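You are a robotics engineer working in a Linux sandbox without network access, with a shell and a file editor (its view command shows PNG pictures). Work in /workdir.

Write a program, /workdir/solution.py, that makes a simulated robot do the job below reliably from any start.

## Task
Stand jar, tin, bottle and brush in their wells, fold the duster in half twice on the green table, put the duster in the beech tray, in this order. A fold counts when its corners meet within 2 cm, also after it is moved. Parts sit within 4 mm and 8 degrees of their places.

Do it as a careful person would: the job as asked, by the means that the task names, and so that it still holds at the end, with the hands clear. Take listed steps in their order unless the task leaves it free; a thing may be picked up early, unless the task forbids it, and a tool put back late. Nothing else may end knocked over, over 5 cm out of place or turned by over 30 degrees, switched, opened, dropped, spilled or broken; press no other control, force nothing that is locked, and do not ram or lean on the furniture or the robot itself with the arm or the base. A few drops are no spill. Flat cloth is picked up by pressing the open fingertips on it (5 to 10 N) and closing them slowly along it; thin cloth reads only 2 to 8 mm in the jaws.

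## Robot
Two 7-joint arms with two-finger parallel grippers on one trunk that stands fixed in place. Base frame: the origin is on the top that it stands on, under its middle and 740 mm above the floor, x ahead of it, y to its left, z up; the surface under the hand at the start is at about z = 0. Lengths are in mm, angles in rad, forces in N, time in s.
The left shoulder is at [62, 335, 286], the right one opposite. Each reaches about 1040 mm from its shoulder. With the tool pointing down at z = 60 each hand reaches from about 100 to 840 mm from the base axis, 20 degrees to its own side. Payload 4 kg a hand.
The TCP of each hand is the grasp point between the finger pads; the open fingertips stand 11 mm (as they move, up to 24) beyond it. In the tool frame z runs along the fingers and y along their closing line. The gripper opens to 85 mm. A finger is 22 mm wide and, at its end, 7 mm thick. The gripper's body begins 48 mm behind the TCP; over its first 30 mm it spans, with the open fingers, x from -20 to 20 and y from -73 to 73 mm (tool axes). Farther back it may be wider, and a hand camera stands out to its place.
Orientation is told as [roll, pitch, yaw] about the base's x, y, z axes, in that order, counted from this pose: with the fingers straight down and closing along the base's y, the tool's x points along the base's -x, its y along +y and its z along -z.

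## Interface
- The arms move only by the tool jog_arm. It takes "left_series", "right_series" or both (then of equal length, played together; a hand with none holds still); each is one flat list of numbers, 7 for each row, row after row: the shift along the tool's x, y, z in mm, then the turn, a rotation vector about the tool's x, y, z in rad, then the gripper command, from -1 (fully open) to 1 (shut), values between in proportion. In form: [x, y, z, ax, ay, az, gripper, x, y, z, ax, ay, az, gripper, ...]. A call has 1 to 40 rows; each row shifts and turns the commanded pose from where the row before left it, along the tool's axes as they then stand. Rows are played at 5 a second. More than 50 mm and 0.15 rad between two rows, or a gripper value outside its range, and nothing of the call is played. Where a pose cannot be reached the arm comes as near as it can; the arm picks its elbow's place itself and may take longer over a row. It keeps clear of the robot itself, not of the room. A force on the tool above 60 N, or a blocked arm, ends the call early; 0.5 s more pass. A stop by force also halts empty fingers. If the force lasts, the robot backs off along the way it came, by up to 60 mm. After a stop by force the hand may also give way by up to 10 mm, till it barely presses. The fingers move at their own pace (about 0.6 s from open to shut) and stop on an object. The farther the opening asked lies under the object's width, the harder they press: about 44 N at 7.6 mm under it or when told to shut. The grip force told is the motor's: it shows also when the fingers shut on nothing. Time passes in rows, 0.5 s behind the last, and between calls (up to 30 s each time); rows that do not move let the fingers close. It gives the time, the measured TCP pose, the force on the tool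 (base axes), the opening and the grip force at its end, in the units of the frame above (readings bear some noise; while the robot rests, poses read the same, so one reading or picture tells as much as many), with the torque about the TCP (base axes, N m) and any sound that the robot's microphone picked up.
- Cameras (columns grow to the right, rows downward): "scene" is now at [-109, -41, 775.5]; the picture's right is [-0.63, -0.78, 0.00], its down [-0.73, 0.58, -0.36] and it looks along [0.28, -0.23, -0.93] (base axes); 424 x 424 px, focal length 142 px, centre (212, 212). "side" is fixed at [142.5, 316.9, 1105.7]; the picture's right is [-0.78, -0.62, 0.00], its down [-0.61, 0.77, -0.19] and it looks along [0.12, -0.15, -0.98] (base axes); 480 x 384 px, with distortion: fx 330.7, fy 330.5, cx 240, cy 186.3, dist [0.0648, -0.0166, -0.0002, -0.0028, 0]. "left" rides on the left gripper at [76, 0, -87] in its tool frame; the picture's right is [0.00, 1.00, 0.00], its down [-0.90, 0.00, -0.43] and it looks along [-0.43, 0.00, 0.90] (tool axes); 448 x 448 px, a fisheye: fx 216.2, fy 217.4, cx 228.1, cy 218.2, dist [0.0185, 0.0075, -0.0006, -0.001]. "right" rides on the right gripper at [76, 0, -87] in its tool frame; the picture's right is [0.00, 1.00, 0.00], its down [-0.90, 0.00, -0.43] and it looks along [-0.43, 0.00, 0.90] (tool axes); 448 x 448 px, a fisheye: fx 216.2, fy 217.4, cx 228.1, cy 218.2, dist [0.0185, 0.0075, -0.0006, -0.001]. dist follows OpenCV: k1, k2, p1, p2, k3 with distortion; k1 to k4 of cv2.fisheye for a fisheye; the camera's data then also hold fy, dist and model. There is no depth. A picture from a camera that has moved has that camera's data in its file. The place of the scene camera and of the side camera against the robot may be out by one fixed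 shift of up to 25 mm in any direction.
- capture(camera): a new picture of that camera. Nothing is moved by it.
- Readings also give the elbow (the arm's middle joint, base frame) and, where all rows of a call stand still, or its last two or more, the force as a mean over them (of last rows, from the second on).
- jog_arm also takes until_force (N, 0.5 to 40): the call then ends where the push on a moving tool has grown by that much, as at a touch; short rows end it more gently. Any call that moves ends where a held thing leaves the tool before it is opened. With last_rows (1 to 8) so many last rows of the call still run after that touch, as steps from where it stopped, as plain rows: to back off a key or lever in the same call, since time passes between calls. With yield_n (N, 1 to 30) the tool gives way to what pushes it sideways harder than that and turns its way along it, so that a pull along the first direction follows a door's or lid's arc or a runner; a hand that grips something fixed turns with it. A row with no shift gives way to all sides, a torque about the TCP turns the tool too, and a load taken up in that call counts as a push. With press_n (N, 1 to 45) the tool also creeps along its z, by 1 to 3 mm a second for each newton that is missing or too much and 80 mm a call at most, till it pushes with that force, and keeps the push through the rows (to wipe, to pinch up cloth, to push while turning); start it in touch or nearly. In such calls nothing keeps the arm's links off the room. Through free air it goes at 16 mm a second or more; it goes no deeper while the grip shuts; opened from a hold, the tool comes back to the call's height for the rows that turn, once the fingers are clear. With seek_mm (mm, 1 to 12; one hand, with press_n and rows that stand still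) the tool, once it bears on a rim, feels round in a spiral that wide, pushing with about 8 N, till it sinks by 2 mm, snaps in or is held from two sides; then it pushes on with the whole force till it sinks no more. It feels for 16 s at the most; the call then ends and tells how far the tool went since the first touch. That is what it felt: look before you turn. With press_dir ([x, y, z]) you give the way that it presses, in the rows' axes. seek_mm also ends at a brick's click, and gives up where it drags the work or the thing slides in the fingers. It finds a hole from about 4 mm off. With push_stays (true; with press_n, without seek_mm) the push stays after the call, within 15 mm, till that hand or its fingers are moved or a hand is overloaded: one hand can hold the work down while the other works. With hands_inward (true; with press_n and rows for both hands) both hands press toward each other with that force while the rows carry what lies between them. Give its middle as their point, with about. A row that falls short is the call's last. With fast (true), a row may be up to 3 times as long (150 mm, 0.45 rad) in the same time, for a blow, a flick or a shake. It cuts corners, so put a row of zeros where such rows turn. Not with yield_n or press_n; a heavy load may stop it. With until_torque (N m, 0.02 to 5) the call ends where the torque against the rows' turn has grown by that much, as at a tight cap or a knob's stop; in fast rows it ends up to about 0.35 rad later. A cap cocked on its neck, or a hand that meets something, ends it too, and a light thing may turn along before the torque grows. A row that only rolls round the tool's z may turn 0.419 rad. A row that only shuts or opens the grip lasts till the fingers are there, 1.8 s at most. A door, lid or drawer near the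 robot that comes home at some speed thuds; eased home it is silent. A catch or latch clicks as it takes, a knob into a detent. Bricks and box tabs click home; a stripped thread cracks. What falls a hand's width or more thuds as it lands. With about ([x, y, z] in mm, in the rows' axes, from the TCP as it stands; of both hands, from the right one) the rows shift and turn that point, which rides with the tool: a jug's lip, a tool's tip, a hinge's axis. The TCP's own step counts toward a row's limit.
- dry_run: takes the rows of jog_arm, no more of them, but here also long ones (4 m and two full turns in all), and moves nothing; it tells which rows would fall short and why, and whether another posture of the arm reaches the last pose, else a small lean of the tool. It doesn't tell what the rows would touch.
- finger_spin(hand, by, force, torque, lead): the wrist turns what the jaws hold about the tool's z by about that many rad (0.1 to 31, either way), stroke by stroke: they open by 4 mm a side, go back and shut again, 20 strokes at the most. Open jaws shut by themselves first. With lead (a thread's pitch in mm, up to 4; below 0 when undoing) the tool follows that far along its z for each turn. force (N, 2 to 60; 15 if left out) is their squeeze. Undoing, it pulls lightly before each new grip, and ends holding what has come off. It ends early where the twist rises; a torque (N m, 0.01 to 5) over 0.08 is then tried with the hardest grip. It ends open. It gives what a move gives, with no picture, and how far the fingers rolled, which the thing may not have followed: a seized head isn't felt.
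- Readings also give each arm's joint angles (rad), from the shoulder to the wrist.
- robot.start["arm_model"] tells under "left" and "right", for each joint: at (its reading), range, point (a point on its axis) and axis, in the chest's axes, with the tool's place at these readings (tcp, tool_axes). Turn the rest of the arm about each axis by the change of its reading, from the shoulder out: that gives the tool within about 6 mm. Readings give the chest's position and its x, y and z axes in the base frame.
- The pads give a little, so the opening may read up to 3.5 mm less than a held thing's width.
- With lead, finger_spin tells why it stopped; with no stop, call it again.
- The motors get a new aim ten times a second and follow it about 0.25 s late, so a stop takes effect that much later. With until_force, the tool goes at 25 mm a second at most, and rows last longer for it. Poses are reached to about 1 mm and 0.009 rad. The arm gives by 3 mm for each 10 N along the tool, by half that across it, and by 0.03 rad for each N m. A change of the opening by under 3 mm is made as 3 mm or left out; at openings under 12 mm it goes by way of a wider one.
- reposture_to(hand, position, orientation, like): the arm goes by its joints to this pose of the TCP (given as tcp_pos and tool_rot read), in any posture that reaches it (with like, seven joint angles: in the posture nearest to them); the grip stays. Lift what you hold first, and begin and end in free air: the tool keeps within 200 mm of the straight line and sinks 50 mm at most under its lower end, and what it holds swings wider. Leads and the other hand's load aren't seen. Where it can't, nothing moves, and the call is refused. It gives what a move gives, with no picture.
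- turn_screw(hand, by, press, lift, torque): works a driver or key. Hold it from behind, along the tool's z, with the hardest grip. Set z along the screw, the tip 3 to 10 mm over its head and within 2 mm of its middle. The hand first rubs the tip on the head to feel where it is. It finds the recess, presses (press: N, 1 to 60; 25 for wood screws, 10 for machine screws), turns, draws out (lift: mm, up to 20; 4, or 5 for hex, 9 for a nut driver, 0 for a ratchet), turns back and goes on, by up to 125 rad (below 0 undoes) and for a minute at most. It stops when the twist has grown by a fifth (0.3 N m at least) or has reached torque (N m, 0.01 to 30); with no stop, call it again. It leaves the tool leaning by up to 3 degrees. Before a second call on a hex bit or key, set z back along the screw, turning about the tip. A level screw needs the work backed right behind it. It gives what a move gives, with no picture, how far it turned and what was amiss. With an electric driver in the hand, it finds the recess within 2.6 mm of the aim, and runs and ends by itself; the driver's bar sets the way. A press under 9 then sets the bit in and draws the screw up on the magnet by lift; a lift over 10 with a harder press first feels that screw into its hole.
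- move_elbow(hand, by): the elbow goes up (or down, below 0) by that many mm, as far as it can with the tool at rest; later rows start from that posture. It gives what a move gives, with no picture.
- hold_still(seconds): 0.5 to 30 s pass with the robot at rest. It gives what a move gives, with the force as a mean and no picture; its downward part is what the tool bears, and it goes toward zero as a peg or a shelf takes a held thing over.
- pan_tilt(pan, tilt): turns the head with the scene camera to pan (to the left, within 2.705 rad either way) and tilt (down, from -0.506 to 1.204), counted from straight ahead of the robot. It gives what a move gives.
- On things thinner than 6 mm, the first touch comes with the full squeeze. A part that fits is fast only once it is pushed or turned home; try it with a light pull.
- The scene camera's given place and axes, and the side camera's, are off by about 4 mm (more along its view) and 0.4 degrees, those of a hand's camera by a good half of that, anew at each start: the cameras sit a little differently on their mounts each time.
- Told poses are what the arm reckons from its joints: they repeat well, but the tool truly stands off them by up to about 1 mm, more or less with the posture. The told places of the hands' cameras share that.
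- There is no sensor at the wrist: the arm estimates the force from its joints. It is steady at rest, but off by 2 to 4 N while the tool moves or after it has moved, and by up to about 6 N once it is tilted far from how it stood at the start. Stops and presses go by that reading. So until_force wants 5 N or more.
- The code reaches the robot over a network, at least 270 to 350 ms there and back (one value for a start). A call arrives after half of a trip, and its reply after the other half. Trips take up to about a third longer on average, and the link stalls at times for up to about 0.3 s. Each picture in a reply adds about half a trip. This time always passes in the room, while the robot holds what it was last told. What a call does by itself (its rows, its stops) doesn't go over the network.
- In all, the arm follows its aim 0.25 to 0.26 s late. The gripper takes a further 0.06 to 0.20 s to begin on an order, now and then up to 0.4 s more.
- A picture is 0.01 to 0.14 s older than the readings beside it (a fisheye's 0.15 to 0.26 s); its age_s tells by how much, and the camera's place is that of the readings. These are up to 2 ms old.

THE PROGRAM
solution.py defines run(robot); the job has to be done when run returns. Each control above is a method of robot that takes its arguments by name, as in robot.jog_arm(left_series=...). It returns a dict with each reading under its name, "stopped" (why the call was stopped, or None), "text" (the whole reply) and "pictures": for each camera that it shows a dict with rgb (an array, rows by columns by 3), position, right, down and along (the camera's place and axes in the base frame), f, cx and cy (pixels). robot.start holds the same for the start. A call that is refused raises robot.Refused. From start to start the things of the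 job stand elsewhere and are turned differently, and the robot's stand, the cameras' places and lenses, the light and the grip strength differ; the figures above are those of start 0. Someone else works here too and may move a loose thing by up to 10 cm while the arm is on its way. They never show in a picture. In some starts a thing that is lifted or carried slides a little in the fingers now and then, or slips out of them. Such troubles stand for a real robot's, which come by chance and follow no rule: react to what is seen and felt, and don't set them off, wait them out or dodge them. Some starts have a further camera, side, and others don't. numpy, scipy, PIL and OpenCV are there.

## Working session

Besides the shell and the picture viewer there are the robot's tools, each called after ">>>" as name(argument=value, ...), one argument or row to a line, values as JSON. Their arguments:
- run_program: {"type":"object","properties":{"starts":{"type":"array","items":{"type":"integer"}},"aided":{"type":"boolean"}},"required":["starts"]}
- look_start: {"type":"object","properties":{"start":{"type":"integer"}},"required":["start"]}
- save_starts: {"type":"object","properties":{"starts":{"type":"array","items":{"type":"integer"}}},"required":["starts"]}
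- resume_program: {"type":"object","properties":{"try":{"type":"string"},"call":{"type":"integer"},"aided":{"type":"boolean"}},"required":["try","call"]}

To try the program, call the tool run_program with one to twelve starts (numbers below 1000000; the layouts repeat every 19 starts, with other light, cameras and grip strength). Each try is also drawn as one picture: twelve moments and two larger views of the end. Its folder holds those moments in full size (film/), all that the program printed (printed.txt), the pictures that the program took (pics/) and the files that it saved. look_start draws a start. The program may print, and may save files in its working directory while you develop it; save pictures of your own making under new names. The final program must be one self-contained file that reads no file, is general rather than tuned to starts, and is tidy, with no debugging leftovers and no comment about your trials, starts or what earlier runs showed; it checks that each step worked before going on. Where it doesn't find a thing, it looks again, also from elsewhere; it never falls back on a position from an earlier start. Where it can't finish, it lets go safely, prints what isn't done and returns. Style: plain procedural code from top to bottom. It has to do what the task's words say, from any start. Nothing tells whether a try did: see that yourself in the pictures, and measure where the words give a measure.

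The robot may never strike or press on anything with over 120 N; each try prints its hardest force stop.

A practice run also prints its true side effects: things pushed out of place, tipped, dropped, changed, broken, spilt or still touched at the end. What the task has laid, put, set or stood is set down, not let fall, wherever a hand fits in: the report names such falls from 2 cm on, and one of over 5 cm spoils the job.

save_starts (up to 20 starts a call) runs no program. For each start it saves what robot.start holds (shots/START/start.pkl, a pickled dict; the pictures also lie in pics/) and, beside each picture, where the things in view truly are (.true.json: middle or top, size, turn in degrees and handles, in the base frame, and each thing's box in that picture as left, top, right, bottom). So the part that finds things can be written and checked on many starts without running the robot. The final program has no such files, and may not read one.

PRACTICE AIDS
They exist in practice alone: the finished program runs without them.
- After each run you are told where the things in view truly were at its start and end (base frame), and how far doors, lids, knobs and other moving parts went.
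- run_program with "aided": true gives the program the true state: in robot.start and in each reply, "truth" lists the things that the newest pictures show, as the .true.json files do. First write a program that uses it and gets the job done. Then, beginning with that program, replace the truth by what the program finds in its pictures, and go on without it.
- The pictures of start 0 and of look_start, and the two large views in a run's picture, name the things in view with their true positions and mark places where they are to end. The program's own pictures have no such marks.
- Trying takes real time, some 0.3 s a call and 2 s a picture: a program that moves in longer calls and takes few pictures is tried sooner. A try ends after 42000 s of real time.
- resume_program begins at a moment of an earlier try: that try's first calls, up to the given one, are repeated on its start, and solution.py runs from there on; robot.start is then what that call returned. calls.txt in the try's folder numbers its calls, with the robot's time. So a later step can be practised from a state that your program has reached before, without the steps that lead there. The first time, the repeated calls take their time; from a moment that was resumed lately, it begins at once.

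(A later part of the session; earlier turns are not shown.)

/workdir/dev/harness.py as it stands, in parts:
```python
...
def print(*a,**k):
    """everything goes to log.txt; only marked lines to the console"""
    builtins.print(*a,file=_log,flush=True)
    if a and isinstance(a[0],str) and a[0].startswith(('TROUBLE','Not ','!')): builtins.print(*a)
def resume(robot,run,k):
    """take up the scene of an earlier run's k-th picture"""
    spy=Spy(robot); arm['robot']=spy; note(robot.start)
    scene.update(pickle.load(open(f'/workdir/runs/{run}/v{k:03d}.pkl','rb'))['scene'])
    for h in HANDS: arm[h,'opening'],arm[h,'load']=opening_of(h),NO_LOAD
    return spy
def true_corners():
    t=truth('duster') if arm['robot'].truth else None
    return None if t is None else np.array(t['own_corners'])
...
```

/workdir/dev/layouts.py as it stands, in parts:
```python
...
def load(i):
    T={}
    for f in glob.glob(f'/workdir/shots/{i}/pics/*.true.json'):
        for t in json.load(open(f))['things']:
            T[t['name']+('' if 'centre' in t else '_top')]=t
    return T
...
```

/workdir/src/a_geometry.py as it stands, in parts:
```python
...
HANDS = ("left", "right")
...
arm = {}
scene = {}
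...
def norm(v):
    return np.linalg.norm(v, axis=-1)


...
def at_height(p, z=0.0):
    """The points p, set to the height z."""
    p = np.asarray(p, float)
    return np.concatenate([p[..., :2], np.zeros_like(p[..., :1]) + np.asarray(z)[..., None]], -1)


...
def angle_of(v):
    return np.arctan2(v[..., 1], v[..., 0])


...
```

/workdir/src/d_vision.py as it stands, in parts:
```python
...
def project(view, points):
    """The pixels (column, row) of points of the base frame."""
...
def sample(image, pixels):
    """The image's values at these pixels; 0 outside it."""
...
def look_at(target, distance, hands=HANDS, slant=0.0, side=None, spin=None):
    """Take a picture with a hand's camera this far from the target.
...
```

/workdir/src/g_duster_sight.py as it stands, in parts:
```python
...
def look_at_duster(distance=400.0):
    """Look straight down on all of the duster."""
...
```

```bash
cd /workdir; cat src/f_items.py; cat dev/brief.py dev/crops.py dev/lib.py dev/x6.py dev/x7.py dev/build.sh; ls runs | tail -30
```

```text
# ---------------------------------------------------------------- jar, tin, bottle and brush

UPRIGHT = turn(np.arange(24)[:, None] * np.pi / 12 * UP)


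def look_at_holder(hand, spin=None):
    """Look straight down on the holder and fit it. Gives the view, the middle of its top and its angle."""
    for _ in range(3):
        middle = at_height(scene["solids"]["holder"][0][0], HOLDER_TOP)
        view = look_at(middle, 240, [hand], spin=spin)
        contrast, found, angle = fit_holder(view, rise=True)
        print("holder", round(contrast, 2), (found - middle).round(1))  # DEBUG
        if contrast > 0.9 and abs(found[2] - HOLDER_TOP) < 12:
            move_holder(found, angle)
            return view, found, angle
        find_holder([view], middle, 270)
    raise Trouble("the holder cannot be made out")


def calibrate(hand):
    """Find how the hand's camera sits on its mount, from two opposite views of the holder."""
    if (hand, "mount") in scene:
        return
    looks = [look_at_holder(hand, spin) for spin in (-1.4, 1.4)]
    terms = [np.c_[view["tool"], -np.eye(3, 2)] for view, _, _ in looks] + [0.05 * np.eye(3, 5)]
    targets = [UP * HOLDER_TOP - found for _, found, _ in looks] + [np.zeros(3)]
    solution = np.linalg.lstsq(np.concatenate(terms), np.concatenate(targets), rcond=None)[0]
    print("mount", hand, solution.round(1))  # DEBUG
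    if norm(solution[:3]) > 12:
        raise Trouble("the two views of the holder do not agree")
    scene[hand, "mount"] = solution[:3]
    move_holder(solution[3:], looks[0][2] + wrap(looks[1][2] - looks[0][2]) / 2)


def item_hull(name, grip):
    """Points round the thing in the tool's frame, when it is held with this grip."""
    points = [circle_edges(UP * z, UP, RADIUS[name])[::3, 0] for z in (0, HEIGHT[name] / 2, HEIGHT[name])]
    return (np.concatenate(points) - grip[0]) @ grip[1]


def lying_frames(axes, sign):
    """The frames of a lying thing: x up or down, z toward its top."""
    return np.stack([sign * UP + 0 * axes, sign * np.cross(axes, UP), axes], -1)


def grips_of(name, leans):
    """Ways to take the thing as it is: the tool's pose in the thing's own frame, the frames it may count in, a cost."""
    axis, radius = scene[name][1], RADIUS[name]
    if axis[2] > 0.5:
        return [(tip_pose(UP * (27 + 11 * abs(pitch)), tool_axes(0.0, (pitch, 0, 0)), 2 * radius), UPRIGHT, 2 * abs(pitch))
                for pitch in (0.0, -0.2, 0.2, -0.4, 0.4)]
    return [(tip_pose(np.array([-sign * (radius - spare - 11 * math.sin(abs(lean))), 0, 0.43 * HEIGHT[name]]),
                      tool_axes(0.0, (sign * (np.pi / 2 - lean), 0, 0)), 2 * radius),
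             lying_frames(axis[None], sign), 0.3 * abs(lean - np.mean(leans)) + (spare - 3) / 10)
            for sign in (-1, 1) for lean in leans for spare in (3, 8, 11) if spare + 5 * abs(lean) < radius]


def grip_pose(foot, frames, grip):
    return foot + frames @ grip[0], frames @ grip[1]


def grip_cost(hand, name, poses, opening):
    """How hard it is to stand at these poses round the thing with the fingers this far open."""
    points = in_base(poses, hand_hull(opening))
    spin = wrap(facing_of(poses[1]) - angle_of(poses[0] - SHOULDER[hand]))
    return (pose_cost(hand, poses) + tight(things_gap(points, (name, "board", "holder")), 3, 16) + 0.02 * spin ** 2
            + tight(things_gap(points, set(scene["solids"]) - {"board", "holder"}), 0.5, 3)
            + tight(points[..., 16:, 2].min(-1), 5, 15))


def free_spots(name):
    """Places on the felt with room round them, from which a hand can take the thing on to its well."""
    spots = grid(scene[name][0], 400, 40).reshape(-1, 3)
    spots = spots[(things_gap(spots[:, None], (name,)) > 80) & (ground(spots) == 0)
                  & (box_distance(spots, scene["table"]) < -90) & (feet_gap(spots) > 110)]
    costs = []
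    for hand in HANDS:
        ends = np.concatenate([spots, well_of(name)[None]]) + UP * 50
        cost = pose_cost(hand, (ends, tool_axes(angle_of(ends - SHOULDER[hand]))))
        costs.append(cost[:-1] + cost[-1])
    costs = np.min(costs, 0) + norm(spots - scene[name][0]) / 1500
    return [(spots[index], costs[index]) for index in np.argsort(costs)[:25]]


def plan_move(name, hands, goals, lying=False):
    """The easiest way to take the thing and stand or lay it on one of the goals (place, cost)."""
    best = {"cost": np.inf}
    for hand in hands:
        for grip, frames, extra in grips_of(name, np.arange(-0.4, 0.41, 0.2) if lying else np.arange(0.4, 1.11, 0.1)):
            takes = grip_pose(scene[name][0], frames, grip)
            take_costs = grip_cost(hand, name, takes, 2 * RADIUS[name] + 22) + extra + 0.1 * ((hand, "mount") not in scene)
            take = np.argmin(take_costs)
            for place, place_cost in goals:
                if take_costs[take] + place_cost >= best["cost"]:
                    break
                foot, ends = place, UPRIGHT
                if lying:
                    axis = across(unit(at_height(place - SHOULDER[hand]))) * SIDE[hand]
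                    foot, ends = lying_foot(name, place, axis), lying_frames(axis[None], frames[0, 2, 0])
                put_costs = grip_cost(hand, name, grip_pose(foot, ends, grip), 2 * RADIUS[name] + 14)
                if take_costs[take] + place_cost + put_costs.min() < best["cost"]:
                    best = dict(cost=take_costs[take] + place_cost + put_costs.min(), hand=hand, grip=grip, foot=foot,
                                take=(takes[0][take], takes[1][take]), frame=ends[np.argmin(put_costs)])
    return best


def well_cost(name):
    """How hard the standing thing's well is to get at, with the best hand and grip."""
    return min(extra + grip_cost(hand, name, grip_pose(well_of(name), frames, grip), 2 * RADIUS[name] + 14).min()
               for hand in HANDS for grip, frames, extra in grips_of(name, ()))


def plan_for(name, hands=HANDS):
    """Into the well if that can be done; else upright onto the felt; else laid so that it can be set upright next."""
    standing = scene[name][1][2] > 0.5
    plans = [dict(plan_move(name, hands, [(well_of(name), 0.0)]), to_well=True)] if standing else []
    if not standing or plans[0]["cost"] > 1:
        detour = 1 + well_cost(name) if standing else 0
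        plans.append(plan_move(name, hands, [(spot, cost + detour) for spot, cost in free_spots(name)]))
    if not standing and plans[0]["cost"] > 1.2:
        plans.append(plan_move(name, hands, [(spot, cost + 1) for spot, cost in free_spots(name)], lying=True))
    return min(plans, key=lambda option: option["cost"])


def nudge_item(name, hand):
    """Push a lying thing along its axis, with shut fingers, until there is room round it."""
    foot, axis = scene[name]
    middle, options = foot + axis * HEIGHT[name] / 2, []
    for way, aside, length in itertools.product((axis, -axis), (-5, 0, 5), range(30, 181, 15)):
        first = at_height(middle - way * (HEIGHT[name] / 2 + 18) + across(way) * aside, BOARD_TOP + 4)
        tips = first + way * np.linspace(0, length + 18, 10)[:, None]
        end = middle + way * (length + np.linspace(-0.5, 0.5, 5)[:, None] * HEIGHT[name])
        room = min(things_gap(at_height(end, HOLDER_TOP / 2), (name,)), feet_gap(end).min() - 60, -box_distance(end, scene["table"]).max())
        for quarter in range(4):
            poses = tip_pose(tips, tool_axes(np.full(len(tips), angle_of(way) + quarter * np.pi / 2)), 8.0)
            cost = grip_cost(hand, name, poses, 8.0).max() + tight(room - RADIUS[name], 15, 30) + length / 300 + abs(aside) / 50
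            options.append((cost, list(zip(*poses))))
    cost, poses = min(options, key=lambda option: option[0])
    print("nudge", name, round(cost, 2), poses[0][0].round(), poses[-1][0].round())  # DEBUG
    if cost > 4 or axis[2] > 0.5:
        raise Trouble(f"no hand can get at the {name}")
    go(hand, shifted(poses[0], UP * 90), opening=8.0)
    if move(hand, poses[0], until_force=8):
        move(hand, poses[-1], until_force=8)
    move(hand, shifted(pose_of(hand), UP * 110))
    scene["surveyed"] = False


def look_at_item(name, hand):
    """Look straight down on the thing and note exactly where it is."""
    foot, axis = scene[name]
    middle = foot + axis * HEIGHT[name] / 2
    view = look_at(at_height(middle, scene["solids"][name][1]), 210, [hand])
    score = find_item(name, scene[name, "views"] + [view], middle, 24)
    contrast, foot, axis = fit_item(name, view)
    print("top", name, round(score, 2), round(contrast, 2), (foot + axis * HEIGHT[name] / 2).round(1), axis.round(2))  # DEBUG
    if contrast < 0.4:
        raise Trouble(f"the {name} is not where it was")
    keep_item(name, foot, axis)


def pick_item(name, plan):
    """Take the thing, after a last look at it from between the fingers."""
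    hand, take, width = plan["hand"], plan["take"], 2 * RADIUS[name]
    standing = scene[name][1][2] > 0.5
    go(hand, shifted(take, -take[1][:, 2] * (HEIGHT[name] - 10 if standing else 60)), opening=min(width + 36, 85.0))
    view = capture(hand)
    contrast, foot, axis = fit_item(name, view)
    score = item_scores(name, [view], foot[None], axis)[0]
    print("near", name, round(score, 2), round(contrast, 2), (foot - scene[name][0]).round(1))  # DEBUG
    if contrast + score < (1.1 if standing else 0.7) or norm(np.cross(foot - scene[name][0], axis)) > 6.5:
        raise Trouble(f"the {name} is not where it was")
    if not move(hand, take, opening=width + 22, until_force=8):
        if norm(pose_of(hand)[0] - take[0]) > 7:
            raise Trouble(f"the fingers met something on their way to the {name}")
        move(hand, shifted(pose_of(hand), UP * 2))
    set_opening(hand, width - 8, 3)
    print("held", name, opening_of(hand), arm["readings"][hand + "_finger_force"])  # DEBUG
    if abs(opening_of(hand) - width + 1) > 4:
        raise Trouble(f"the {name} is not in the fingers")
    arm[hand, "load"] = item_hull(name, plan["grip"])
    del scene["solids"][name], scene[name]


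def check_hold(name, hand):
    if opening_of(hand) < 2 * RADIUS[name] - 5.5:
        raise Trouble(f"the {name} has slipped out of the fingers")


def foot_height(plan):
    """How high the foot of the held thing is."""
    position, axes = pose_of(plan["hand"])
    return (position - axes @ plan["grip"][1].T @ plan["grip"][0])[2]


def release_item(name, hand, foot, axis):
    """Let go of the thing and rise clear of it."""
    set_opening(hand, 2 * RADIUS[name] + 14, 2)
    arm[hand, "load"] = NO_LOAD
    keep_item(name, foot, axis)
    move(hand, shifted(pose_of(hand), UP * HEIGHT[name]))


def set_on_felt(name, plan):
    hand, put = plan["hand"], grip_pose(plan["foot"], plan["frame"], plan["grip"])
    go(hand, shifted(put, UP * 25), lowest=put[0][2] + 25)
    check_hold(name, hand)
    move(hand, shifted(put, -UP * 6), until_force=5)
    print("stood", round(foot_height(plan), 1))  # DEBUG
    release_item(name, hand, plan["foot"], plan["frame"][:, 2])


def stand_in_well(name, plan):
    """Lower the held thing into its well, feeling for the well if it meets the rim."""
    hand = plan["hand"]
    for attempt in range(4):
        if attempt:
            look_at_holder(hand)
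        frames = turn(UP * scene["solids"]["holder"][0][1]) @ UPRIGHT
        puts = grip_pose(well_of(name), frames, plan["grip"])
        inward = unit(at_height(scene["solids"]["holder"][0][0] - well_of(name)))
        frame = frames[np.argmin(grip_cost(hand, name, puts, 2 * RADIUS[name] + 14) - 0.15 * frames[..., 0] @ inward)]
        over = shifted(grip_pose(well_of(name), frame, plan["grip"]), UP * 42)
        go(hand, over, lowest=over[0][2])
        check_hold(name, hand)
        contrast, middle, _ = fit_holder(capture(hand), 4.0)
        shift = norm((middle - scene["solids"]["holder"][0][0])[:2])
        print("over", name, round(contrast, 2), (middle - scene["solids"]["holder"][0][0]).round(1))  # DEBUG
        if contrast < 0.6 or shift > 3:
            continue
        move(hand, shifted(over, -UP * 48), until_force=7)
        height = foot_height(plan)
        print("down", round(height, 1), arm["readings"][hand + "_contact_force"])  # DEBUG
        if height > HOLDER_TOP - 5:
            move(hand, *[pose_of(hand)] * 3, press_n=10, seek_mm=5, press_dir=(-UP @ pose_of(hand)[1]).tolist())
            print("seek", round(foot_height(plan), 1), arm["readings"][hand + "_contact_force"])  # DEBUG
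        elif height > WELL_FLOOR + 2:
            move(hand, shifted(pose_of(hand), UP * (WELL_FLOOR - 4 - height)), until_force=10)
        check_hold(name, hand)
        if foot_height(plan) < max(HOLDER_TOP - 10, height - 12):
            release_item(name, hand, well_of(name), UP)
            return
        move(hand, over)
    raise Trouble(f"the {name} does not go into its well")


def check_well(name, hand):
    """Look whether the thing stands in its well."""
    view = look_at_holder(hand)[0]
    contrast, foot, _ = fit_item(name, view)
    print("well", name, round(contrast, 2), (foot - well_of(name)).round(1))  # DEBUG
    if contrast < 0.4 or norm(foot - well_of(name)) > 6.5:
        del scene[name]
        raise Trouble(f"the {name} is not seen in its well")


def move_item(name):
    """Take the thing one step on: into its well, upright onto the felt, or out of a tight place."""
    hand = plan_for(name)["hand"]
    calibrate(hand)
    look_at_item(name, hand)
    plan = plan_for(name, [hand])
    print("plan", name, hand, round(plan["cost"], 2), plan.get("to_well"), lean_of(plan["take"][1]).round(2))  # DEBUG
    if plan["cost"] > 4:
        nudge_item(name, hand)
    elif plan.get("to_well"):
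        pick_item(name, plan)
        stand_in_well(name, plan)
        check_well(name, hand)
    else:
        pick_item(name, plan)
        set_on_felt(name, plan)
        scene[name, "views"] = [look_at(scene["solids"][name][0][0], 280, [hand], slant=0.55)]


def free_hands():
    """Set down what the hands hold, open them and lift them clear."""
    for hand in HANDS:
        if arm[hand, "opening"] < 50 and opening_of(hand) > 0.5:
            if len(arm[hand, "load"]) and opening_of(hand) > arm[hand, "opening"] + 2.5:
                points = in_base(pose_of(hand), np.concatenate([arm[hand, "load"], hand_hull(60)]))
                shifts = grid((0, 0), 160, 20).reshape(-1, 3)
                lowered = points - UP * points[:, 2].min() + shifts[:, None]
                clear = (things_gap(lowered) > 10) & (box_distance(lowered[:, 0], scene["table"]) < -50)
                move(hand, shifted(pose_of(hand), UP * max(0, 110 - points[:, 2].min())))
                move(hand, shifted(pose_of(hand), shifts[np.argmin(norm(shifts) + 1000 * ~clear)]))
            move(hand, shifted(pose_of(hand), -UP * max(pose_of(hand)[0][2] - 24, 0)), until_force=6)
        arm[hand, "load"] = NO_LOAD
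        if arm[hand, "opening"] < 85:
            set_opening(hand, min(opening_of(hand) + 20, 85.0), 2)
        if pose_of(hand)[0][2] < 150:
            move(hand, (at_height(pose_of(hand)[0], 160), pose_of(hand)[1]))


def stand_in_wells():
    """Stand the four things in their wells, in their order."""
    failures = 0
    for _ in range(24):
        try:
            if not scene.get("surveyed"):
                survey()
                scene["surveyed"] = True
            waiting = [name for name in BANDS if not in_well(name)]
            if not waiting:
                return
            move_item(waiting[0])
        except Trouble as trouble:
            failures, scene["surveyed"] = failures + 1, False
            print(f"Looking again: {trouble}.")
            free_hands()
            if failures > 8:
                break
    raise Trouble("not all four things could be stood in their wells")
import sys,re
for run in sys.argv[1:]:
    L=open(f'/workdir/runs/{run}/log.txt').read().split('\n'); i=[k for k,l in enumerate(L) if '== items' in l]
    out=[]
    for l in L[i[0] if i else 0:]:
        if l.startswith('sight'): m=re.match(r'sight v0*(\d+) t=(\d+) area (\S+)',l); out.append(f'| {m[1]}:{m[3][1:] if m[3][0]=="0" else "1."}')
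        elif l.startswith('pair'): p=l.split(); out.append(f'P{p[2]}/{float(p[1]):.1f}')
        elif l.startswith('hang'): out.append('H'+l[5])
        elif l.startswith('to tray'): out.append('T')
        elif l.startswith('lifted'): out.append(l[7:].replace(' ',''))
        elif l.startswith('carry'): out.append('slip' if 'left the tool' in l else 'FORCE' if 'force' in l else 'reach')
        elif l.startswith(('Looking again','Again')): out.append('<'+l.split(':',1)[1].strip()[4:34]+'>')
        elif '== flat' in l: out.append('FLAT')
        elif l.startswith('sort '): out.append('sort')
    print(run[4:],' '.join(out),'\n')
# crops.py columns scale half_mm run:k,k,k ...
exec(open('/workdir/dev/lib.py').read())
n,sc,half=int(sys.argv[1]),float(sys.argv[2]),float(sys.argv[3]); ims=[]
for a in sys.argv[4:]:
    run,ks=a.split(':')
    ks=[k for part in ks.split(',') for k in (range(int(part.split('-')[0]),int(part.split('-')[-1])+1))]
    for k in ks:
        v=pkl(f'/workdir/runs/{run}/v{k:03d}.pkl')
        try: t=duster_truth(v); C=np.array(t['own_corners']); c=np.array(t['centre'])
        except Exception: C=[]; c=scene['solids']['duster'][0][0]
        st=half/150; P=grid(c,half,st,3); im=bgr(sample(v['rgb'],project(v,P))[::-1,::-1])
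        for i,q in enumerate(C):
            p=tuple(int(x) for x in (P[-1,-1]-q)[1::-1]/st); cv2.circle(im,p,2,(255,0,255),-1); cv2.putText(im,f'{i}z{q[2]:.0f}',(min(p[0]+3,265),p[1]+(i-1)*3),0,.35,(0,255,255))
        cv2.putText(im,f'{run.split("start")[1]} {k}',(2,12),0,.45,(255,255,255)); ims.append(im)
sheet(ims,n,scale=sc)
import glob,pickle,sys,json,os,time
sys.path.insert(0,'/workdir/dev')
for _f in sorted(glob.glob('/workdir/src/[a-y]_*.py')): exec(compile(open(_f).read(),_f,'exec'))
from layouts import load
def start_views(i):
    s=pickle.load(open(f'/workdir/shots/{i}/start.pkl','rb')); note(s)
    return {c:make_view(p,c) for c,p in s['pictures'].items()}
def bgr(im): return np.clip(im,0,255).astype(np.uint8)[...,::-1].copy()
def sheet(ims,n,out='/workdir/out/t.png',scale=1):
    H=max(i.shape[0] for i in ims); W=max(i.shape[1] for i in ims)
    ims=[cv2.copyMakeBorder(i,0,H-i.shape[0],0,W-i.shape[1],0) for i in ims]
    while len(ims)%n: ims.append(ims[0]*0)
    im=np.vstack([np.hstack(ims[k:k+n]) for k in range(0,len(ims),n)])
    cv2.imwrite(out,cv2.resize(im,None,fx=scale,fy=scale,interpolation=cv2.INTER_AREA if scale<1 else cv2.INTER_CUBIC))
def pkl(path):
    d=pickle.load(open(path,'rb')); note(d['readings']); scene.update(d['scene']); v=make_view(d['picture'],d['camera']); v['truth']=d.get('truth'); return v
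def run_views(run,ks=None):
    fs=sorted(glob.glob(f'/workdir/runs/{run}/v*.pkl'))
    return [pkl(f) for k,f in enumerate(fs,1) if ks is None or k in ks]
_h=open('/workdir/dev/harness.py').read(); exec(_h[_h.index('def draw_sight'):_h.index('# end of shared') if '# end of shared' in _h else None])
def duster_truth(v):
    T=v['truth']; T=T['things'] if isinstance(T,dict) else T
    return [t for t in T if t['name']=='duster'][0]
def old_sight(run,k):
    v=pkl(f'/workdir/runs/{run}/v{k:03d}.pkl'); t=duster_truth(v)
    return read_duster(v,at_height(np.array(t['centre']))),np.array(t['own_corners'])
def run(robot):
    st={605:(9,39),791:(1,77),865:(10,60),914:(3,62)}[min((605,791,865,914),key=lambda t:abs(t-robot.start['time_s']))]
    spy=resume(robot,f'031_start{st[0]}',st[1]); spy.quiet=True
    A=(0,np.pi); Q=(np.pi/2,-np.pi/2)
    variants=[('B',A,22,22,0.5),('C',Q,12,26,0.0),('A',A,22,22,0.0),('D',A,14,16,0.3),('E',Q,12,26,0.4),('F',A,14,16,0.0)]
    sight=look_at_duster()
    for n,(name,spins,inset,side,trail) in enumerate(variants*2):
        try:
            C=true_corners()*[1,1,0]; plans=[]
            for i in range(4):
                a,b,c,d=C[i],C[(i+1)%4],C[(i+2)%4],C[(i+3)%4]
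                u=unit(b-a); v=across(u)*np.sign(across(u)@((c+d)/2-a))
                style=dict(span=310-2*side+(40 if n<2 else 0),most=310-2*side,slack=60*(n<2),hang=310-inset-10,run=370,apart=0.,trail=trail,spins=spins,depth=1.0)
                p=plan_pair((a+u*side+v*inset,b-u*side+v*inset),(u,-u),v,style,lambda e,w:np.minimum(*(line_cost(e-w*k,across(w),dict(style,span=266)) for k in (0,266))))
                plans.append(dict(p,cost=p['cost']+abs(norm(b-a)-310)/10,i=i))
            p=min(plans,key=lambda p:p['cost']); lift_and_lay(p)
            sight=look_at_duster(); C=true_corners(); i=p['i']; C=np.roll(C,-i,0); w=p['way']
            print('!',name,f'v{spy.k}','lean',[round(float(-lean_of(p['paths'][h][1][-1])@w),1) for h in HANDS],'lead,side,trail,side',norm(C-np.roll(C,-1,0)).round(),'z',C[:,2],'crosses',len(sight['crosses']),'area',round(sight['area'],2))
        except Trouble as t: print('TROUBLE',t); free_hands(); find_duster(sweep_table(), scene["table"][0], 750); look_at_duster()
    clock('end')
def run(robot):
    spy=resume(robot,'032_start9',26); spy.quiet=True
    def state(tag):
        v=look_at(scene['solids']['duster'][0][0],400,['left']); C=true_corners(); print('!',tag,C[:,2],norm(C-np.roll(C,-1,0)).round()); return C
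    C=state('first'); mid=C.mean(0); h='left'
    a=at_height(C[0]+unit(mid-C[0])*70); f=angle_of(a-SHOULDER[h])
    pinch({h:pinching(h,a,np.array(f))},1.0)
    top=np.array([430,260,480.])
    carry({h:holding(h,np.linspace(a+UP*60,top,5),np.full(5,f))},35)
    scene['park']['left']=pose_of(h); del scene['solids']['duster']
    look_at(at_height(top,150),260,['right'],slant=0.75,side=-1.57)
    C=true_corners(); print('! hanging',C.tolist())
    for i in (1,2,3):
        try:
            v=look_at(C[i],150,['right'],slant=0.75,side=-1.57); cv2.imwrite(f'c{i}.png',v['rgb'][...,::-1].clip(0,255).astype(np.uint8))
        except Trouble as t: print('!',t)
    v=capture('scene'); cv2.imwrite(f'c0.png',v['rgb'][...,::-1].clip(0,255).astype(np.uint8))
cd /workdir; cat src/[a-y]_*.py $1 > solution.py
028_start24
029_start36
030_start2
031_start0
031_start1
031_start10
031_start11
031_start13
031_start14
031_start17
031_start2
031_start3
031_start5
031_start7
031_start9
032_start9
033_start9
034_start9
035_start0
035_start1
035_start10
035_start11
035_start13
035_start14
035_start2
035_start3
035_start4
035_start5
035_start7
035_start9
```

```bash
cd /workdir; sh dev/build.sh "dev/harness.py dev/x8.py"; for r in 035_start1 035_start10 035_start11 035_start4 035_start5 035_start14; do echo == $r; grep -A7 '^half' runs/$r/log.txt | grep -v '^square\|^edge' | cut -c1-170 | grep '^half\|^pair\|^pressed\|^lifted' | head -24; done; grep -h -A3 'to tray' runs/035*/log.txt | cut -c1-100 | grep -v '^--' | head -40
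```

```text
== 035_start1
half 265 [134.4 132.  132.7] [25.8 28.  28.5] [[156.0, 160.0], [157.0, 161.0]]
pair 0.07 112 [[385.0, 94.0, 0.0], [383.0, -18.0, 0.0]] -> [[350.0, 96.0, 11.0], [350.0, -16.0, 11.0]] [-1.  0.  0.]
pressed {'left': -2.5, 'right': -2.5} [13.3, 12.9]
lifted [1.6, 2.4]
== 035_start10
half 266 [133.6 131.9 134.6] [26.6 28.4 26.2] [[158.0, 157.0], [159.0, 157.0]]
pair 0.26 112 [[382.0, -152.0, 0.0], [494.0, -153.0, 0.0]] -> [[344.0, -220.0, 11.0], [456.0, -220.0, 11.0]] [-0. -1.  0.]
pressed {'left': -2.5, 'right': -2.5} [8.6, 9.4]
half 267 [134.6 134.6 134.2] [25.  25.4 22.7] [[161.0, 161.0], [161.0, 157.0]]
pair 0.18 109 [[387.0, -148.0, 0.0], [496.0, -150.0, 0.0]] -> [[345.0, -220.0, 11.0], [455.0, -220.0, 11.0]] [-0. -1.  0.]
pressed {'left': -2.5, 'right': -2.5} [7.4, 9.3]
== 035_start11
half 267 [132.1 129.  134.3] [27.9 30.6 25.5] [[160.0, 155.0], [159.0, 155.0]]
pair 0.13 111 [[351.0, -145.0, 0.0], [461.0, -144.0, 0.0]] -> [[335.0, -170.0, 11.0], [445.0, -170.0, 11.0]] [-0. -1.  0.]
pressed {'left': -2.5, 'right': -2.5} [11.8, 9.9]
lifted [3.4, 1.9]
half 267 [133.8 134.9 134.5] [25.9 26.  23.2] [[160.0, 155.0], [161.0, 158.0]]
pair 0.1 109 [[357.0, -138.0, 0.0], [466.0, -138.0, 0.0]] -> [[335.0, -170.0, 11.0], [445.0, -170.0, 11.0]] [-0. -1.  0.]
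pressed {'left': -2.5, 'right': -2.5} [11.8, 11.2]
lifted [3.4, 3.0]
== 035_start4
half 265 [132.8 133.3 133.8] [26.2 27.1 25.4] [[161.0, 158.0], [159.0, 156.0]]
pair 7.63 111 [[313.0, -322.0, 0.0], [209.0, -360.0, 0.0]] -> [[240.0, -195.0, 11.0], [240.0, -305.0, 11.0]] [-1.  0.  0.]
half 267 [135.4 134.3 134. ] [27.2 27.5 25.9] [[162.0, 158.0], [158.0, 157.0]]
pair 7.12 110 [[206.0, -354.0, 0.0], [310.0, -319.0, 0.0]] -> [[266.0, -120.0, 11.0], [374.0, -100.0, 11.0]] [-0.17  0.98  0.  ]
== 035_start5
half 267 [132.9 132.  133.4] [27.1 27.  25.9] [[161.0, 156.0], [162.0, 155.0]]
pair 0.77 112 [[391.0, -188.0, 0.0], [503.0, -188.0, 0.0]] -> [[354.0, -220.0, 11.0], [466.0, -220.0, 11.0]] [-0. -1.  0.]
pressed {'left': -2.5, 'right': -2.5} [9.8, 7.3]
lifted [3.6, 2.9]
== 035_start14
to tray left 0.0 [ 0.16 -0.99  0.  ] [ 0. -0.  0.]
pressed {'left': -1.0} [8.6]
lifted [3.6]
sight v059 t=999 area 0.37 whole True [(1.02, [492.0, 363.0]), (0.67, [420.0, 386.0])]
to tray left 0.01 [ 0.97 -0.25  0.  ] [0. 0. 0.]
   [409] jog_arm t=1414.0 ['stops so far: 1, the hardest at 77 N']
   [410] jog_arm t=1423.1 ['stops so far: 1, the hardest at 77 N']
   [411] jog_arm t=1425.0 ['stops so far: 1, the hardest at 77 N']
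to tray left 0.02 [1.   0.03 0.  ] [0. 0. 0.]
pressed {'left': -1.0} [10.3]
lifted [1.9]
sight v046 t=957 area 0.31 whole True [(0.97, [348.0, 730.0]), (0.68, [334.0, 874.0])]
to tray left 0.02 [1.   0.02 0.  ] [0. 0. 0.]
pressed {'left': -1.0} [9.7]
lifted [4.9]
sight v064 t=1787 area 0.30 whole True [(1.01, [388.0, 732.0]), (0.68, [347.0, 744.0]), (0.56, [449.
to tray left 0.01 [ 0.96 -0.28  0.  ] [0. 0. 0.]
   [328] jog_arm t=1090.1 ['stops so far: 1, the hardest at 60 N']
   [329] jog_arm t=1098.0 ['stops so far: 1, the hardest at 60 N']
   [330] move_elbow t=1100.6 ['stops so far: 1, the hardest at 60 N']
to tray left 0.02 [ 1.   -0.02  0.  ] [0. 0. 0.]
pressed {'left': -1.0} [8.3]
lifted [2.2]
sight v050 t=1108 area 0.32 whole True []
```

```bash
cd /workdir; for a in 10:40 11:43 5:47 1:56; do r=035_start${a%:*}; k=${a#*:}; grep capture runs/$r/calls.txt | sed -n ${k}p | cut -c1-80; grep -A1 "^sight v0$k" runs/$r/log.txt | cut -c1-220; done; grep capture runs/031_start9/calls.txt | sed -n 39,42p | cut -c1-80;  grep -A1 "^sight v04[01]" runs/031_start9/log.txt | cut -c1-220; python3 dev/crops.py 4 1 200 035_start10:40 035_start11:43 035_start5:47 031_start9:40; python3 -c "
import pickle;d=pickle.load(open('/workdir/runs/035_start5/v047.pkl','rb'));T=d['truth'];T=T['things'] if isinstance(T,dict) else T
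print([t for t in T if t['name']=='duster'])"
```

```text
249 815.6 s capture
sight v040 t=815 area 0.53 whole True [(1.02, [384.0, -293.0]), (1.02, [383.0, -27.0])]
   true [[366.0, -321.0, 1.0], [364.0, -310.0, 14.0], [359.0, -3.0, 3.0], [367.0, -5.0, 1.0]] 0.51 gaps [17, 318, 307, 316, 305, 8]
256 858.1 s capture
sight v043 t=858 area 0.52 whole True [(1.02, [355.0, -284.0]), (1.02, [354.0, -17.0])]
   true [[342.0, -313.0, 1.0], [358.0, -277.0, 2.0], [329.0, 7.0, 7.0], [338.0, 1.0, 1.0]] 0.5 gaps [39, 320, 286, 314, 279, 12]
308 996.9 s capture
sight v047 t=996 area 0.53 whole True [(1.02, [393.0, -71.0]), (1.02, [393.0, -339.0])]
   true [[369.0, -362.0, 1.0], [392.0, -330.0, 1.0], [377.0, -43.0, 3.0], [379.0, -59.0, 3.0]] 0.52 gaps [39, 319, 287, 303, 271, 16]
305 912.3 s capture
sight v056 t=912 area 0.53 whole True [(1.02, [510.0, -18.0]), (1.02, [245.0, -14.0])]
   true [[533.0, -40.0, 9.0], [511.0, -21.0, 1.0], [215.0, -33.0, 1.0], [224.0, -29.0, 3.0]] 0.49 gaps [30, 318, 296, 309, 287, 10]
187 605.9 s capture
200 652.5 s capture
214 699.6 s capture
sight v040 t=652 area 0.52 whole True [(1.02, [346.0, 174.0]), (1.01, [576.0, 306.0])]
   true [[608.0, 298.0, 1.0], [337.0, 142.0, 6.0], [327.0, 147.0, 1.0], [578.0, 307.0, 1.0]] 0.5 gaps [313, 319, 12, 31, 292, 298]
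--
sight v041 t=699 area 0.28 whole True [(1.02, [473.0, 124.0])]
   true [[485.0, 96.0, 2.0], [461.0, 95.0, 7.0], [462.0, 97.0, 1.0], [464.0, 127.0, 4.0]] 0.26 gaps [25, 23, 6, 37, 32, 30]
[{'name': 'duster', 'centre': [444.0, -202.0, 4.0], 'corners': [[522.0, -359.0, 15.0], [523.0, -46.0, 14.0], [377.0, -43.0, 3.0], [369.0, -362.0, 1.0]], 'top_z': 16.0, 'own_corners': [[369.0, -362.0, 1.0], [392.0, -330.0, 1.0], [377.0, -43.0, 3.0], [379.0, -59.0, 3.0]], 'lies_open': 0.52}]
```

View /workdir/out/t.png

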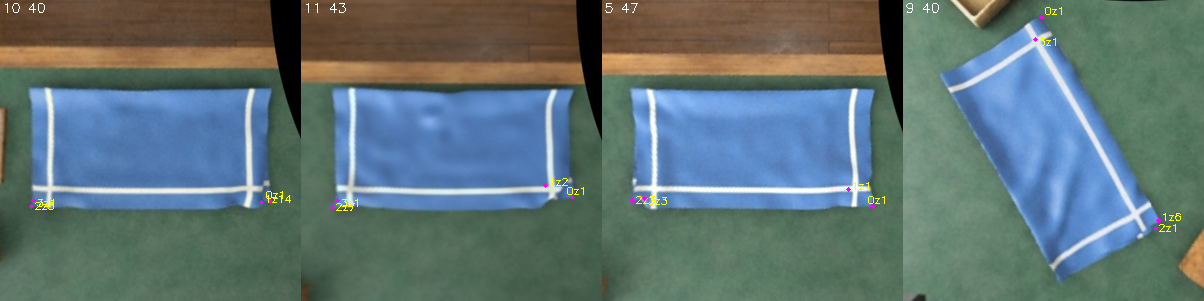

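```bash
cd /workdir; cat > dev/corners.py <<'E'
import sys,re,ast,numpy as np
from scipy.optimize import least_squares
def inward(C):
    "how far each corner is drawn in, from sides and diagonals"
    Q=np.array([[-155,-155],[155,-155],[155,155],[-155,155.]]); best=None
    for m in (1,-1):
        def res(p):
            c,s=np.cos(p[2]),np.sin(p[2]); return (Q*[1,m]@np.array([[c,s],[-s,c]])+p[:2]-C[:,:2])
        d=C[1]-C[0]
        f=least_squares(lambda p:res(p).ravel(),[*C[:,:2].mean(0),np.arctan2(d[1],d[0])],loss='cauchy',f_scale=4)
        if best is None or f.cost<best[0]: best=f.cost,np.linalg.norm(res(f.x),axis=1)
    return best[1]
if __name__=='__main__':
  for run in sys.argv[1:]:
    L=open(f'/workdir/runs/{run}/log.txt').read().split('\n'); out=[]
    for i,l in enumerate(L):
        m=re.match(r'sight v0*(\d+) t=(\d+) area (\S+)',l)
        if m and L[i+1].startswith('   true'):
            C=np.array(ast.literal_eval(re.search(r'\[\[.*?\]\]',L[i+1])[0]))
            if float(m[3])>.85: out.append(m[1]+':'+','.join(f'{d:.0f}'+(f'^{z:.0f}' if z>2 else '') for d,z in zip(inward(C),C[:,2])))
            else: out.append('.')
    print(run[4:],' '.join(out))
E
python3 dev/corners.py $(cd runs; ls -d 035*)
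```

```text
start0 
start1 . . . . . 47:24,76^3,2^3,40 48:9,51^15,1,40 49:2^7,12^15,21,32 51:4,20^15,4^11,12 52:2,29^16,3,7 53:4^7,18^16,2,13 54:2^15,39^22,7,1 55:0^5,17^18,0^5,20 . . . . . . 63:32^10,33^15,0,27 64:5^9,16^18,15,31 65:2^10,31^16,9^3,2 66:10^14,14^18,1,26 67:2^4,45^16,2^3,6 68:3^10,15^17,1^3,29 69:1^5,36^14,2^3,7 70:2^4,19^16,1,22 71:4,45^16,6,2 72:0,22^17,4,24 73:2,38^14,1,10
start10 . . . . . . . 35:1,52,15^5,2 36:38,64,23^4,16 37:2,29^6,2^4,1 38:2,18^3,1^4,6 39:2,11^11,2,2 . . . . . . . . . 49:1,11^10,1,7^7 . . .
start11 . . . 34:2,43,19^12,2 35:2,4,2^7,15 36:2,10,2^7,14 37:1^5,64^7,72^5,50 38:1^5,64^7,72^5,50 39:23,38^3,55^7,57 40:3,59,6^6,3 41:1^13,49,10^8,1 42:2^8,26,10^9,3 . . . . . . 50:2^6,40,1^3,41 51:27^6,39,33^6,25 52:1^7,46,3,20 53:8^6,53,2,7^11 54:1^7,47,5^4,21^6 55:2^5,40,2^7,52^5 56:1^10,41,2^3,42 57:2^8,50,2,3^8 58:0^7,45,2,20^5 59:2^8,51,3,0^8 60:1^7,45,1^4,12^6 . . .
start13 
start14 . . . . . . . 36:8^7,84,2^4,87 . . . . . . . . . 47:1^6,60,42,42 48:1^3,65,74,57 49:31,99,4^32,30 50:31,99,4^32,30 51:31,99,4^32,30 52:31,99,4^32,30 53:31,99,4^32,30 54:31,99,4^32,30 55:31,99,4^32,30 56:31,99,4^32,30 57:31,99,4^32,30
start2 . . . . . . . . . . . . . . . . . . . . . . . . . . . .
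start3 
start4 . . 33:2,1,3^4,5 34:1,73,1,2 35:1,1,2^3,6 36:1,10,2^8,1 37:2,2,1,20 38:2,1,2,12 . . 41:2,2,3^7,9 42:3,23,16,9 43:1^3,1,0,14 44:3^10,5,3,1 . . . . . . . 53:1,10,4,2 54:2,2,3,24 55:2,24,3,3^6 56:12,21,2,7 57:12,21,2,7 58:12,21,2,7 59:12,21,2,7 60:12,21,2,7 61:12,21,2,7 62:12,21,2,7
start5 . . . . . 37:19,74^3,35^5,52 39:15,70^3,29^6,53 . . . 43:1,26^12,1^6,35 44:1,54^14,29^19,11 45:1,29^18,1^15,8 46:1,18^16,2^15,28 . . . . . . . . 56:6,40^15,2^10,41^7 57:2,48,2^7,31 58:2,11^14,2^6,44 59:4,11^15,2^6,52^11 60:1^4,21^14,1^7,35^6 61:0^10,20^15,1^10,38^8 62:1^4,15^14,1^10,50^12 63:3^12,5^15,17^20,58^10 64:0^8,13^14,21^9,56
start7 
start9 
```

```bash
cd /workdir; cat dev/layouts.py | head -31; cat dev/lay.py; grep -h "left the tool\|slipped" runs/03[15]*/log.txt | cut -c1-200 | head -20
```

```text
import pickle,json,glob,sys,numpy as np,cv2
def load(i):
    T={}
    for f in glob.glob(f'/workdir/shots/{i}/pics/*.true.json'):
        for t in json.load(open(f))['things']:
            T[t['name']+('' if 'centre' in t else '_top')]=t
    return T
def rect(c,s,yaw):
    a=np.radians(yaw); u=np.array([np.cos(a),np.sin(a)]); v=np.array([-u[1],u[0]]); c=np.array(c[:2])
    return np.array([c+u*s[0]/2*i+v*s[1]/2*j for i,j in((1,1),(1,-1),(-1,-1),(-1,1))])
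if __name__=='__main__':
    ims=[]
    for i in range(19):
        T=load(i); k=0.28
        tb=T['green table_top']; a=np.radians(tb['yaw']); u=np.array([np.cos(a),np.sin(a)]); v=np.array([u[1],-u[0]]); c=np.array(tb['top'][:2])
        im=np.full((260,440,3),255,np.uint8)
        P=lambda p:np.int32(np.round(np.stack([220-(np.array(p)[...,:2]-c)@u*k,130-(np.array(p)[...,:2]-c)@v*k],-1)))
        cv2.fillPoly(im,[P(rect(tb['top'],tb['size'],tb['yaw']))],(170,220,170))
        for n in('beech tray_top','oak holder','polish board'):
            t=T[n]; cv2.fillPoly(im,[P(rect(t.get('centre',t.get('top')),t['size'],t['yaw']))],(60,120,180))
        for n in('beeswax jar','polish tin','oil bottle','stubby brush'):
            t=T[n]; cv2.circle(im,tuple(P(t['centre']).tolist()),int(t['size'][0]/2*k),(0,0,0) if t['tilt']==0 else (0,0,255),-1)
        cv2.fillPoly(im,[P(np.array(T['duster']['corners']))],(220,100,0))
        for s,col in(((60,330),(255,0,0)),((60,-330),(0,0,255))):
            for r in(45,245,730): cv2.circle(im,tuple(P(s).tolist()),int(r*k),col,1)
        cv2.circle(im,tuple(P((-100,0)).tolist()),int(50*k),(90,90,90),-1)
        cv2.putText(im,str(i),(2,16),0,0.6,(0,0,0),2)
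        ims.append(im)
        print(i,'robot',np.round([(-c)@u,(-c)@v]),*[ (n[:8],np.round([(np.array(T[n].get('centre',T[n].get('top'))[:2])-c)@w for w in(u,v)]).astype(int).tolist()) for n in('beech tray_top','oak holder','polish board','duster')])
    ims.append(ims[0]*0)
    cv2.imwrite('out/lay.png',np.vstack([np.hstack(ims[k:k+4]) for k in range(0,20,4)]))
exec(open('/workdir/dev/lib.py').read())
from layouts import rect
def true_scene(i):
    T=load(i); S={}
    def yaw(t): return math.radians([v for k,v in t.items() if 'deg' in k or 'turn' in k or 'yaw' in k][0])
    t=T['green table_top']; scene['table']=at_height(np.array(t['top'],float)),yaw(t),*TABLE_SIZE
    for n,k,size,h in(('holder','oak holder',HOLDER_SIZE,HOLDER_TOP),('board','polish board',BOARD_SIZE,BOARD_TOP),('tray','beech tray',TRAY_SIZE,TRAY_TOP)):
        t=T.get(k) or T[k+'_top']; S[n]=(at_height(np.array(t.get('centre') or t['top'],float)),yaw(t),*size),h
    scene['solids']=S
    for n in BANDS: keep_item(n,well_of(n),UP)
    choose_parks()
    return T
def plot(k=0.22):
    im=np.zeros((int(1500*k),int(1900*k),3),np.uint8)
    P=lambda p:(int((1100-p[1])*k),int((1000-p[0])*k))
    def box(b,c): cv2.polylines(im,[np.array([P(q) for q in rect(b[0],b[2:],math.degrees(b[1]))])],True,c,1)
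    box(scene['table'],(0,160,0))
    for n,(b,h) in scene['solids'].items(): box(b,(0,200,255) if n!='board' else (180,180,180))
    for f in (*SHOULDER.values(),(0,0)): cv2.circle(im,P(f),int(50*k),(255,255,255),-1)
    return im,P,box
   [27] jog_arm t=89.7 ['stopped in row 5 (right hand): the held thing left the tool; the commanded pose is now the measured one']
Looking again: the right hand was stopped on its way: stopped in row 5 (right hand): the held thing left the tool; the commanded pose is now the measured one.
   [140] jog_arm t=377.2 ['stopped in row 6 (left hand): the held thing left the tool; the commanded pose is now the measured one']
Looking again: the left hand was stopped on its way: stopped in row 6 (left hand): the held thing left the tool; the commanded pose is now the measured one.
   [117] jog_arm t=326.2 ['stopped in row 5 (right hand): the held thing left the tool; the commanded pose is now the measured one']
Looking again: the right hand was stopped on its way: stopped in row 5 (right hand): the held thing left the tool; the commanded pose is now the measured one.
   [149] jog_arm t=419.3 ['stopped in row 9 (left hand): the held thing left the tool; the commanded pose is now the measured one']
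carry stopped in row 9 (left hand): the held thing left the tool; the commanded pose is now the measured one
Looking again: the duster could not be carried: stopped in row 9 (left hand): the held thing left the tool; the commanded pose is now the measured one.
   [62] jog_arm t=165.2 ['heard: thud', 'stopped in row 5 (right hand): the held thing left the tool; the commanded pose is now the measured one']
Looking again: the right hand was stopped on its way: stopped in row 5 (right hand): the held thing left the tool; the commanded pose is now the measured one.
   [209] jog_arm t=587.5 ['stopped in row 8 (right hand): the held thing left the tool; the commanded pose is now the measured one']
carry stopped in row 8 (right hand): the held thing left the tool; the commanded pose is now the measured one
Looking again: the duster could not be carried: stopped in row 8 (right hand): the held thing left the tool; the commanded pose is now the measured one.
   [282] jog_arm t=814.4 ['stopped in row 3 (left hand): the held thing left the tool; the commanded pose is now the measured one']
   [44] jog_arm t=133.9 ['stopped in row 5 (right hand): the held thing left the tool; the commanded pose is now the measured one']
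Looking again: the right hand was stopped on its way: stopped in row 5 (right hand): the held thing left the tool; the commanded pose is now the measured one.
   [75] jog_arm t=211.9 ['stopped in row 5 (right hand): the held thing left the tool; the commanded pose is now the measured one']
Looking again: the right hand was stopped on its way: stopped in row 5 (right hand): the held thing left the tool; the commanded pose is now the measured one.
   [231] jog_arm t=685.9 ['stopped in row 17 (right hand): the held thing left the tool; the commanded pose is now the measured one']
```

```bash
cd /workdir; for a in 1:52 1:55 11:41 11:42 5:44 5:45; do r=035_start${a%:*}; k=${a#*:}; echo $a $(grep capture runs/$r/calls.txt | sed -n ${k}p | cut -c1-80); done
cat >> dev/harness.py <<'E'
def closeup(point,name,hands=HANDS,slant=0.0,side=None,dist=140,half=45):
    v=look_at(point,dist,list(hands),slant=slant,side=side); c=project(v,point); r=half*v['f']/norm(point-v['position'])
    g=np.stack(np.meshgrid(np.linspace(-r,r,300),np.linspace(-r,r,300)),-1)+c
    im=bgr8(sample(v['rgb'],g))
    C=true_corners()
    for q in (C if C is not None else []): cv2.circle(im,tuple(int(x) for x in (project(v,q)-c+r)/r*150),2,(255,0,255),-1)
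    cv2.putText(im,name,(2,12),0,.45,(255,255,255)); arm.setdefault('crops',[]).append(im); save_crops(); return v
def bgr8(im): return np.clip(im,0,255).astype(np.uint8)[...,::-1].copy()
def save_crops(n=5):
    ims=list(arm['crops'])
    while len(ims)%n: ims.append(ims[0]*0)
    cv2.imwrite('/workdir/out/crops.png' if False else 'crops.png',np.vstack([np.hstack(ims[k:k+n]) for k in range(0,len(ims),n)]))
def auto_resume(robot,table):
    key=min(table,key=lambda t:abs(t-robot.start['time_s'])); spy=resume(robot,*table[key]); spy.quiet=True; return spy,table[key]
E
cat > dev/x9.py <<'E'
def run(robot):
    t=robot.start['time_s']
    spy=resume(robot,*(('035_start1',55) if t>830 else ('035_start11',42))); spy.quiet=True
    look_at_duster(); C=true_corners(); mid=C.mean(0); del scene['solids']['duster']
    print('!',C.tolist())
    for i in (1,3):
        out=angle_of(C[i]-mid); p=at_height(C[i],5)
        closeup(p,f'{i} top')
        for k in range(4): closeup(p,f'{i} side {k}',slant=0.75,side=out+k*np.pi/2)
E
sh dev/build.sh "dev/harness.py dev/x9.py"
```

```text
1:52 252 725.0 s capture
1:55 291 864.1 s capture
11:41 230 766.8 s capture
11:42 243 815.6 s capture
5:44 267 856.8 s capture
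5:45 281 905.2 s capture
```

>>> resume_program(
  try="035_start1",
  call=291,
  aided=true,
)

```text
start 1: the program ran to its end; ended at 930 s after 26 calls; force stops 0; side effects: none; picture: runs/036_start1/film.png
truly, at the start (base frame, mm): oak holder middle [326.0, -272.0, 14.0], turned 83.0 degrees; beeswax jar middle [436.0, -104.0, 27.0], turned -14.0 degrees; polish tin middle [444.0, -311.0, 43.0], turned -168.0 degrees; oil bottle middle [575.0, -342.0, 15.0], turned 86.0 degrees; stubby brush middle [504.0, -205.0, 53.0], turned -139.0 degrees; duster middle [265.0, 373.0, 24.0], its own corners [[215.0, 388.0, 1.0], [294.0, 465.0, 8.0], [338.0, 424.0, 1.0], [242.0, 317.0, 30.0]], 18% lying open; green table top [215.0, -190.0, 0.0], turned 90.0 degrees; beech tray top [463.0, 300.0, 4.0], turned 99.0 degrees; beech tray middle [463.0, 300.0, 13.0], turned 99.0 degrees; polish board middle [479.0, -272.0, 4.0], turned 86.0 degrees
truly, at the end (base frame, mm): oak holder middle [326.0, -274.0, 14.0], turned 83.0 degrees; beeswax jar middle [319.0, -343.0, 35.0], turned 9.0 degrees; polish tin middle [325.0, -287.0, 43.0], turned -87.0 degrees; oil bottle middle [331.0, -240.0, 50.0], turned 37.0 degrees; stubby brush middle [336.0, -196.0, 53.0], turned 109.0 degrees; duster middle [375.0, 19.0, 2.0], its own corners [[534.0, -133.0, 5.0], [514.0, 168.0, 18.0], [217.0, 173.0, 3.0], [224.0, -120.0, 1.0]], 97% lying open; green table top [215.0, -190.0, 0.0], turned 90.0 degrees; beech tray top [463.0, 299.0, 4.0], turned 99.0 degrees; polish board middle [479.0, -272.0, 4.0], turned 86.0 degrees
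! [[535.0, -132.0, 5.0], [514.0, 168.0, 18.0], [218.0, 171.0, 5.0], [226.0, -119.0, 1.0]]
```

>>> resume_program(
  try="035_start11",
  call=243,
  aided=true,
)

```text
start 11: the program crashed; ended at 854 s after 17 calls; force stops 1, the hardest at 68 N; side effects: flannel is still touched; picture: runs/037_start11/film.png
truly, at the start (base frame, mm): oak holder middle [202.0, 147.0, 14.0], turned -98.0 degrees; beeswax jar middle [367.0, 343.0, 27.0], turned -50.0 degrees; polish tin middle [367.0, 101.0, 43.0], turned 75.0 degrees; oil bottle middle [447.0, 40.0, 15.0], turned -172.0 degrees; stubby brush middle [394.0, 178.0, 53.0], turned -104.0 degrees; duster middle [140.0, 775.0, 23.0], its own corners [[94.0, 778.0, 1.0], [145.0, 854.0, 5.0], [211.0, 844.0, 2.0], [98.0, 695.0, 4.0]], 17% lying open; green table top [115.0, 260.0, 0.0], turned 90.0 degrees; beech tray top [399.0, 795.0, 4.0], turned 92.0 degrees; polish board middle [389.0, 184.0, 4.0], turned 94.0 degrees; beech tray middle [399.0, 795.0, 13.0], turned 92.0 degrees
truly, at the end (base frame, mm): oak holder middle [203.0, 147.0, 14.0], turned -98.0 degrees; beeswax jar middle [212.0, 215.0, 35.0], turned 76.0 degrees; polish tin middle [205.0, 161.0, 43.0], turned 111.0 degrees; oil bottle middle [198.0, 112.0, 50.0], turned 174.0 degrees; stubby brush middle [192.0, 69.0, 53.0], turned -83.0 degrees; duster middle [281.0, -147.0, 2.0], its own corners [[462.0, -24.0, 8.0], [403.0, -304.0, 1.0], [110.0, -276.0, 8.0], [154.0, 28.0, 1.0]], 95% lying open; green table top [115.0, 260.0, 0.0], turned 90.0 degrees; beech tray top [399.0, 795.0, 4.0], turned 92.0 degrees; polish board middle [389.0, 184.0, 4.0], turned 94.0 degrees
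! [[461.0, -23.0, 8.0], [403.0, -304.0, 1.0], [113.0, -278.0, 9.0], [152.0, 24.0, 1.0]]
Traceback (most recent call last):
  File "solution.py", line 1982, in run
    for k in range(4): closeup(p,f'{i} side {k}',slant=0.75,side=out+k*np.pi/2)
                       ~~~~~~~^^^^^^^^^^^^^^^^^^^^^^^^^^^^^^^^^^^^^^^^^^^^^^^^^
  File "solution.py", line 1961, in closeup
    v=look_at(point,dist,list(hands),slant=slant,side=side); c=project(v,point); r=half*v['f']/norm(point-v['position'])
  File "solution.py", line 587, in look_at
    go(hand, pose, opening=None if len(arm[hand, "load"]) else 85.0)
    ~~^^^^^^^^^^^^^^^^^^^^^^^^^^^^^^^^^^^^^^^^^^^^^^^^^^^^^^^^^^^^^^
  File "solution.py", line 465, in go
    travel(hand, goal, **options)
    ~~~~~~^^^^^^^^^^^^^^^^^^^^^^^
  File "solution.py", line 403, in travel
    raise Trouble(f"the {hand} hand was stopped on its way: {arm['readings']['stopped']}")
<run_path>.Trouble: the right hand was stopped on its way: stopped in row 14 (right hand): the force on the tool passed its limit at 68 N (the readings are from after the stop); the commanded pose is now the measured one
```

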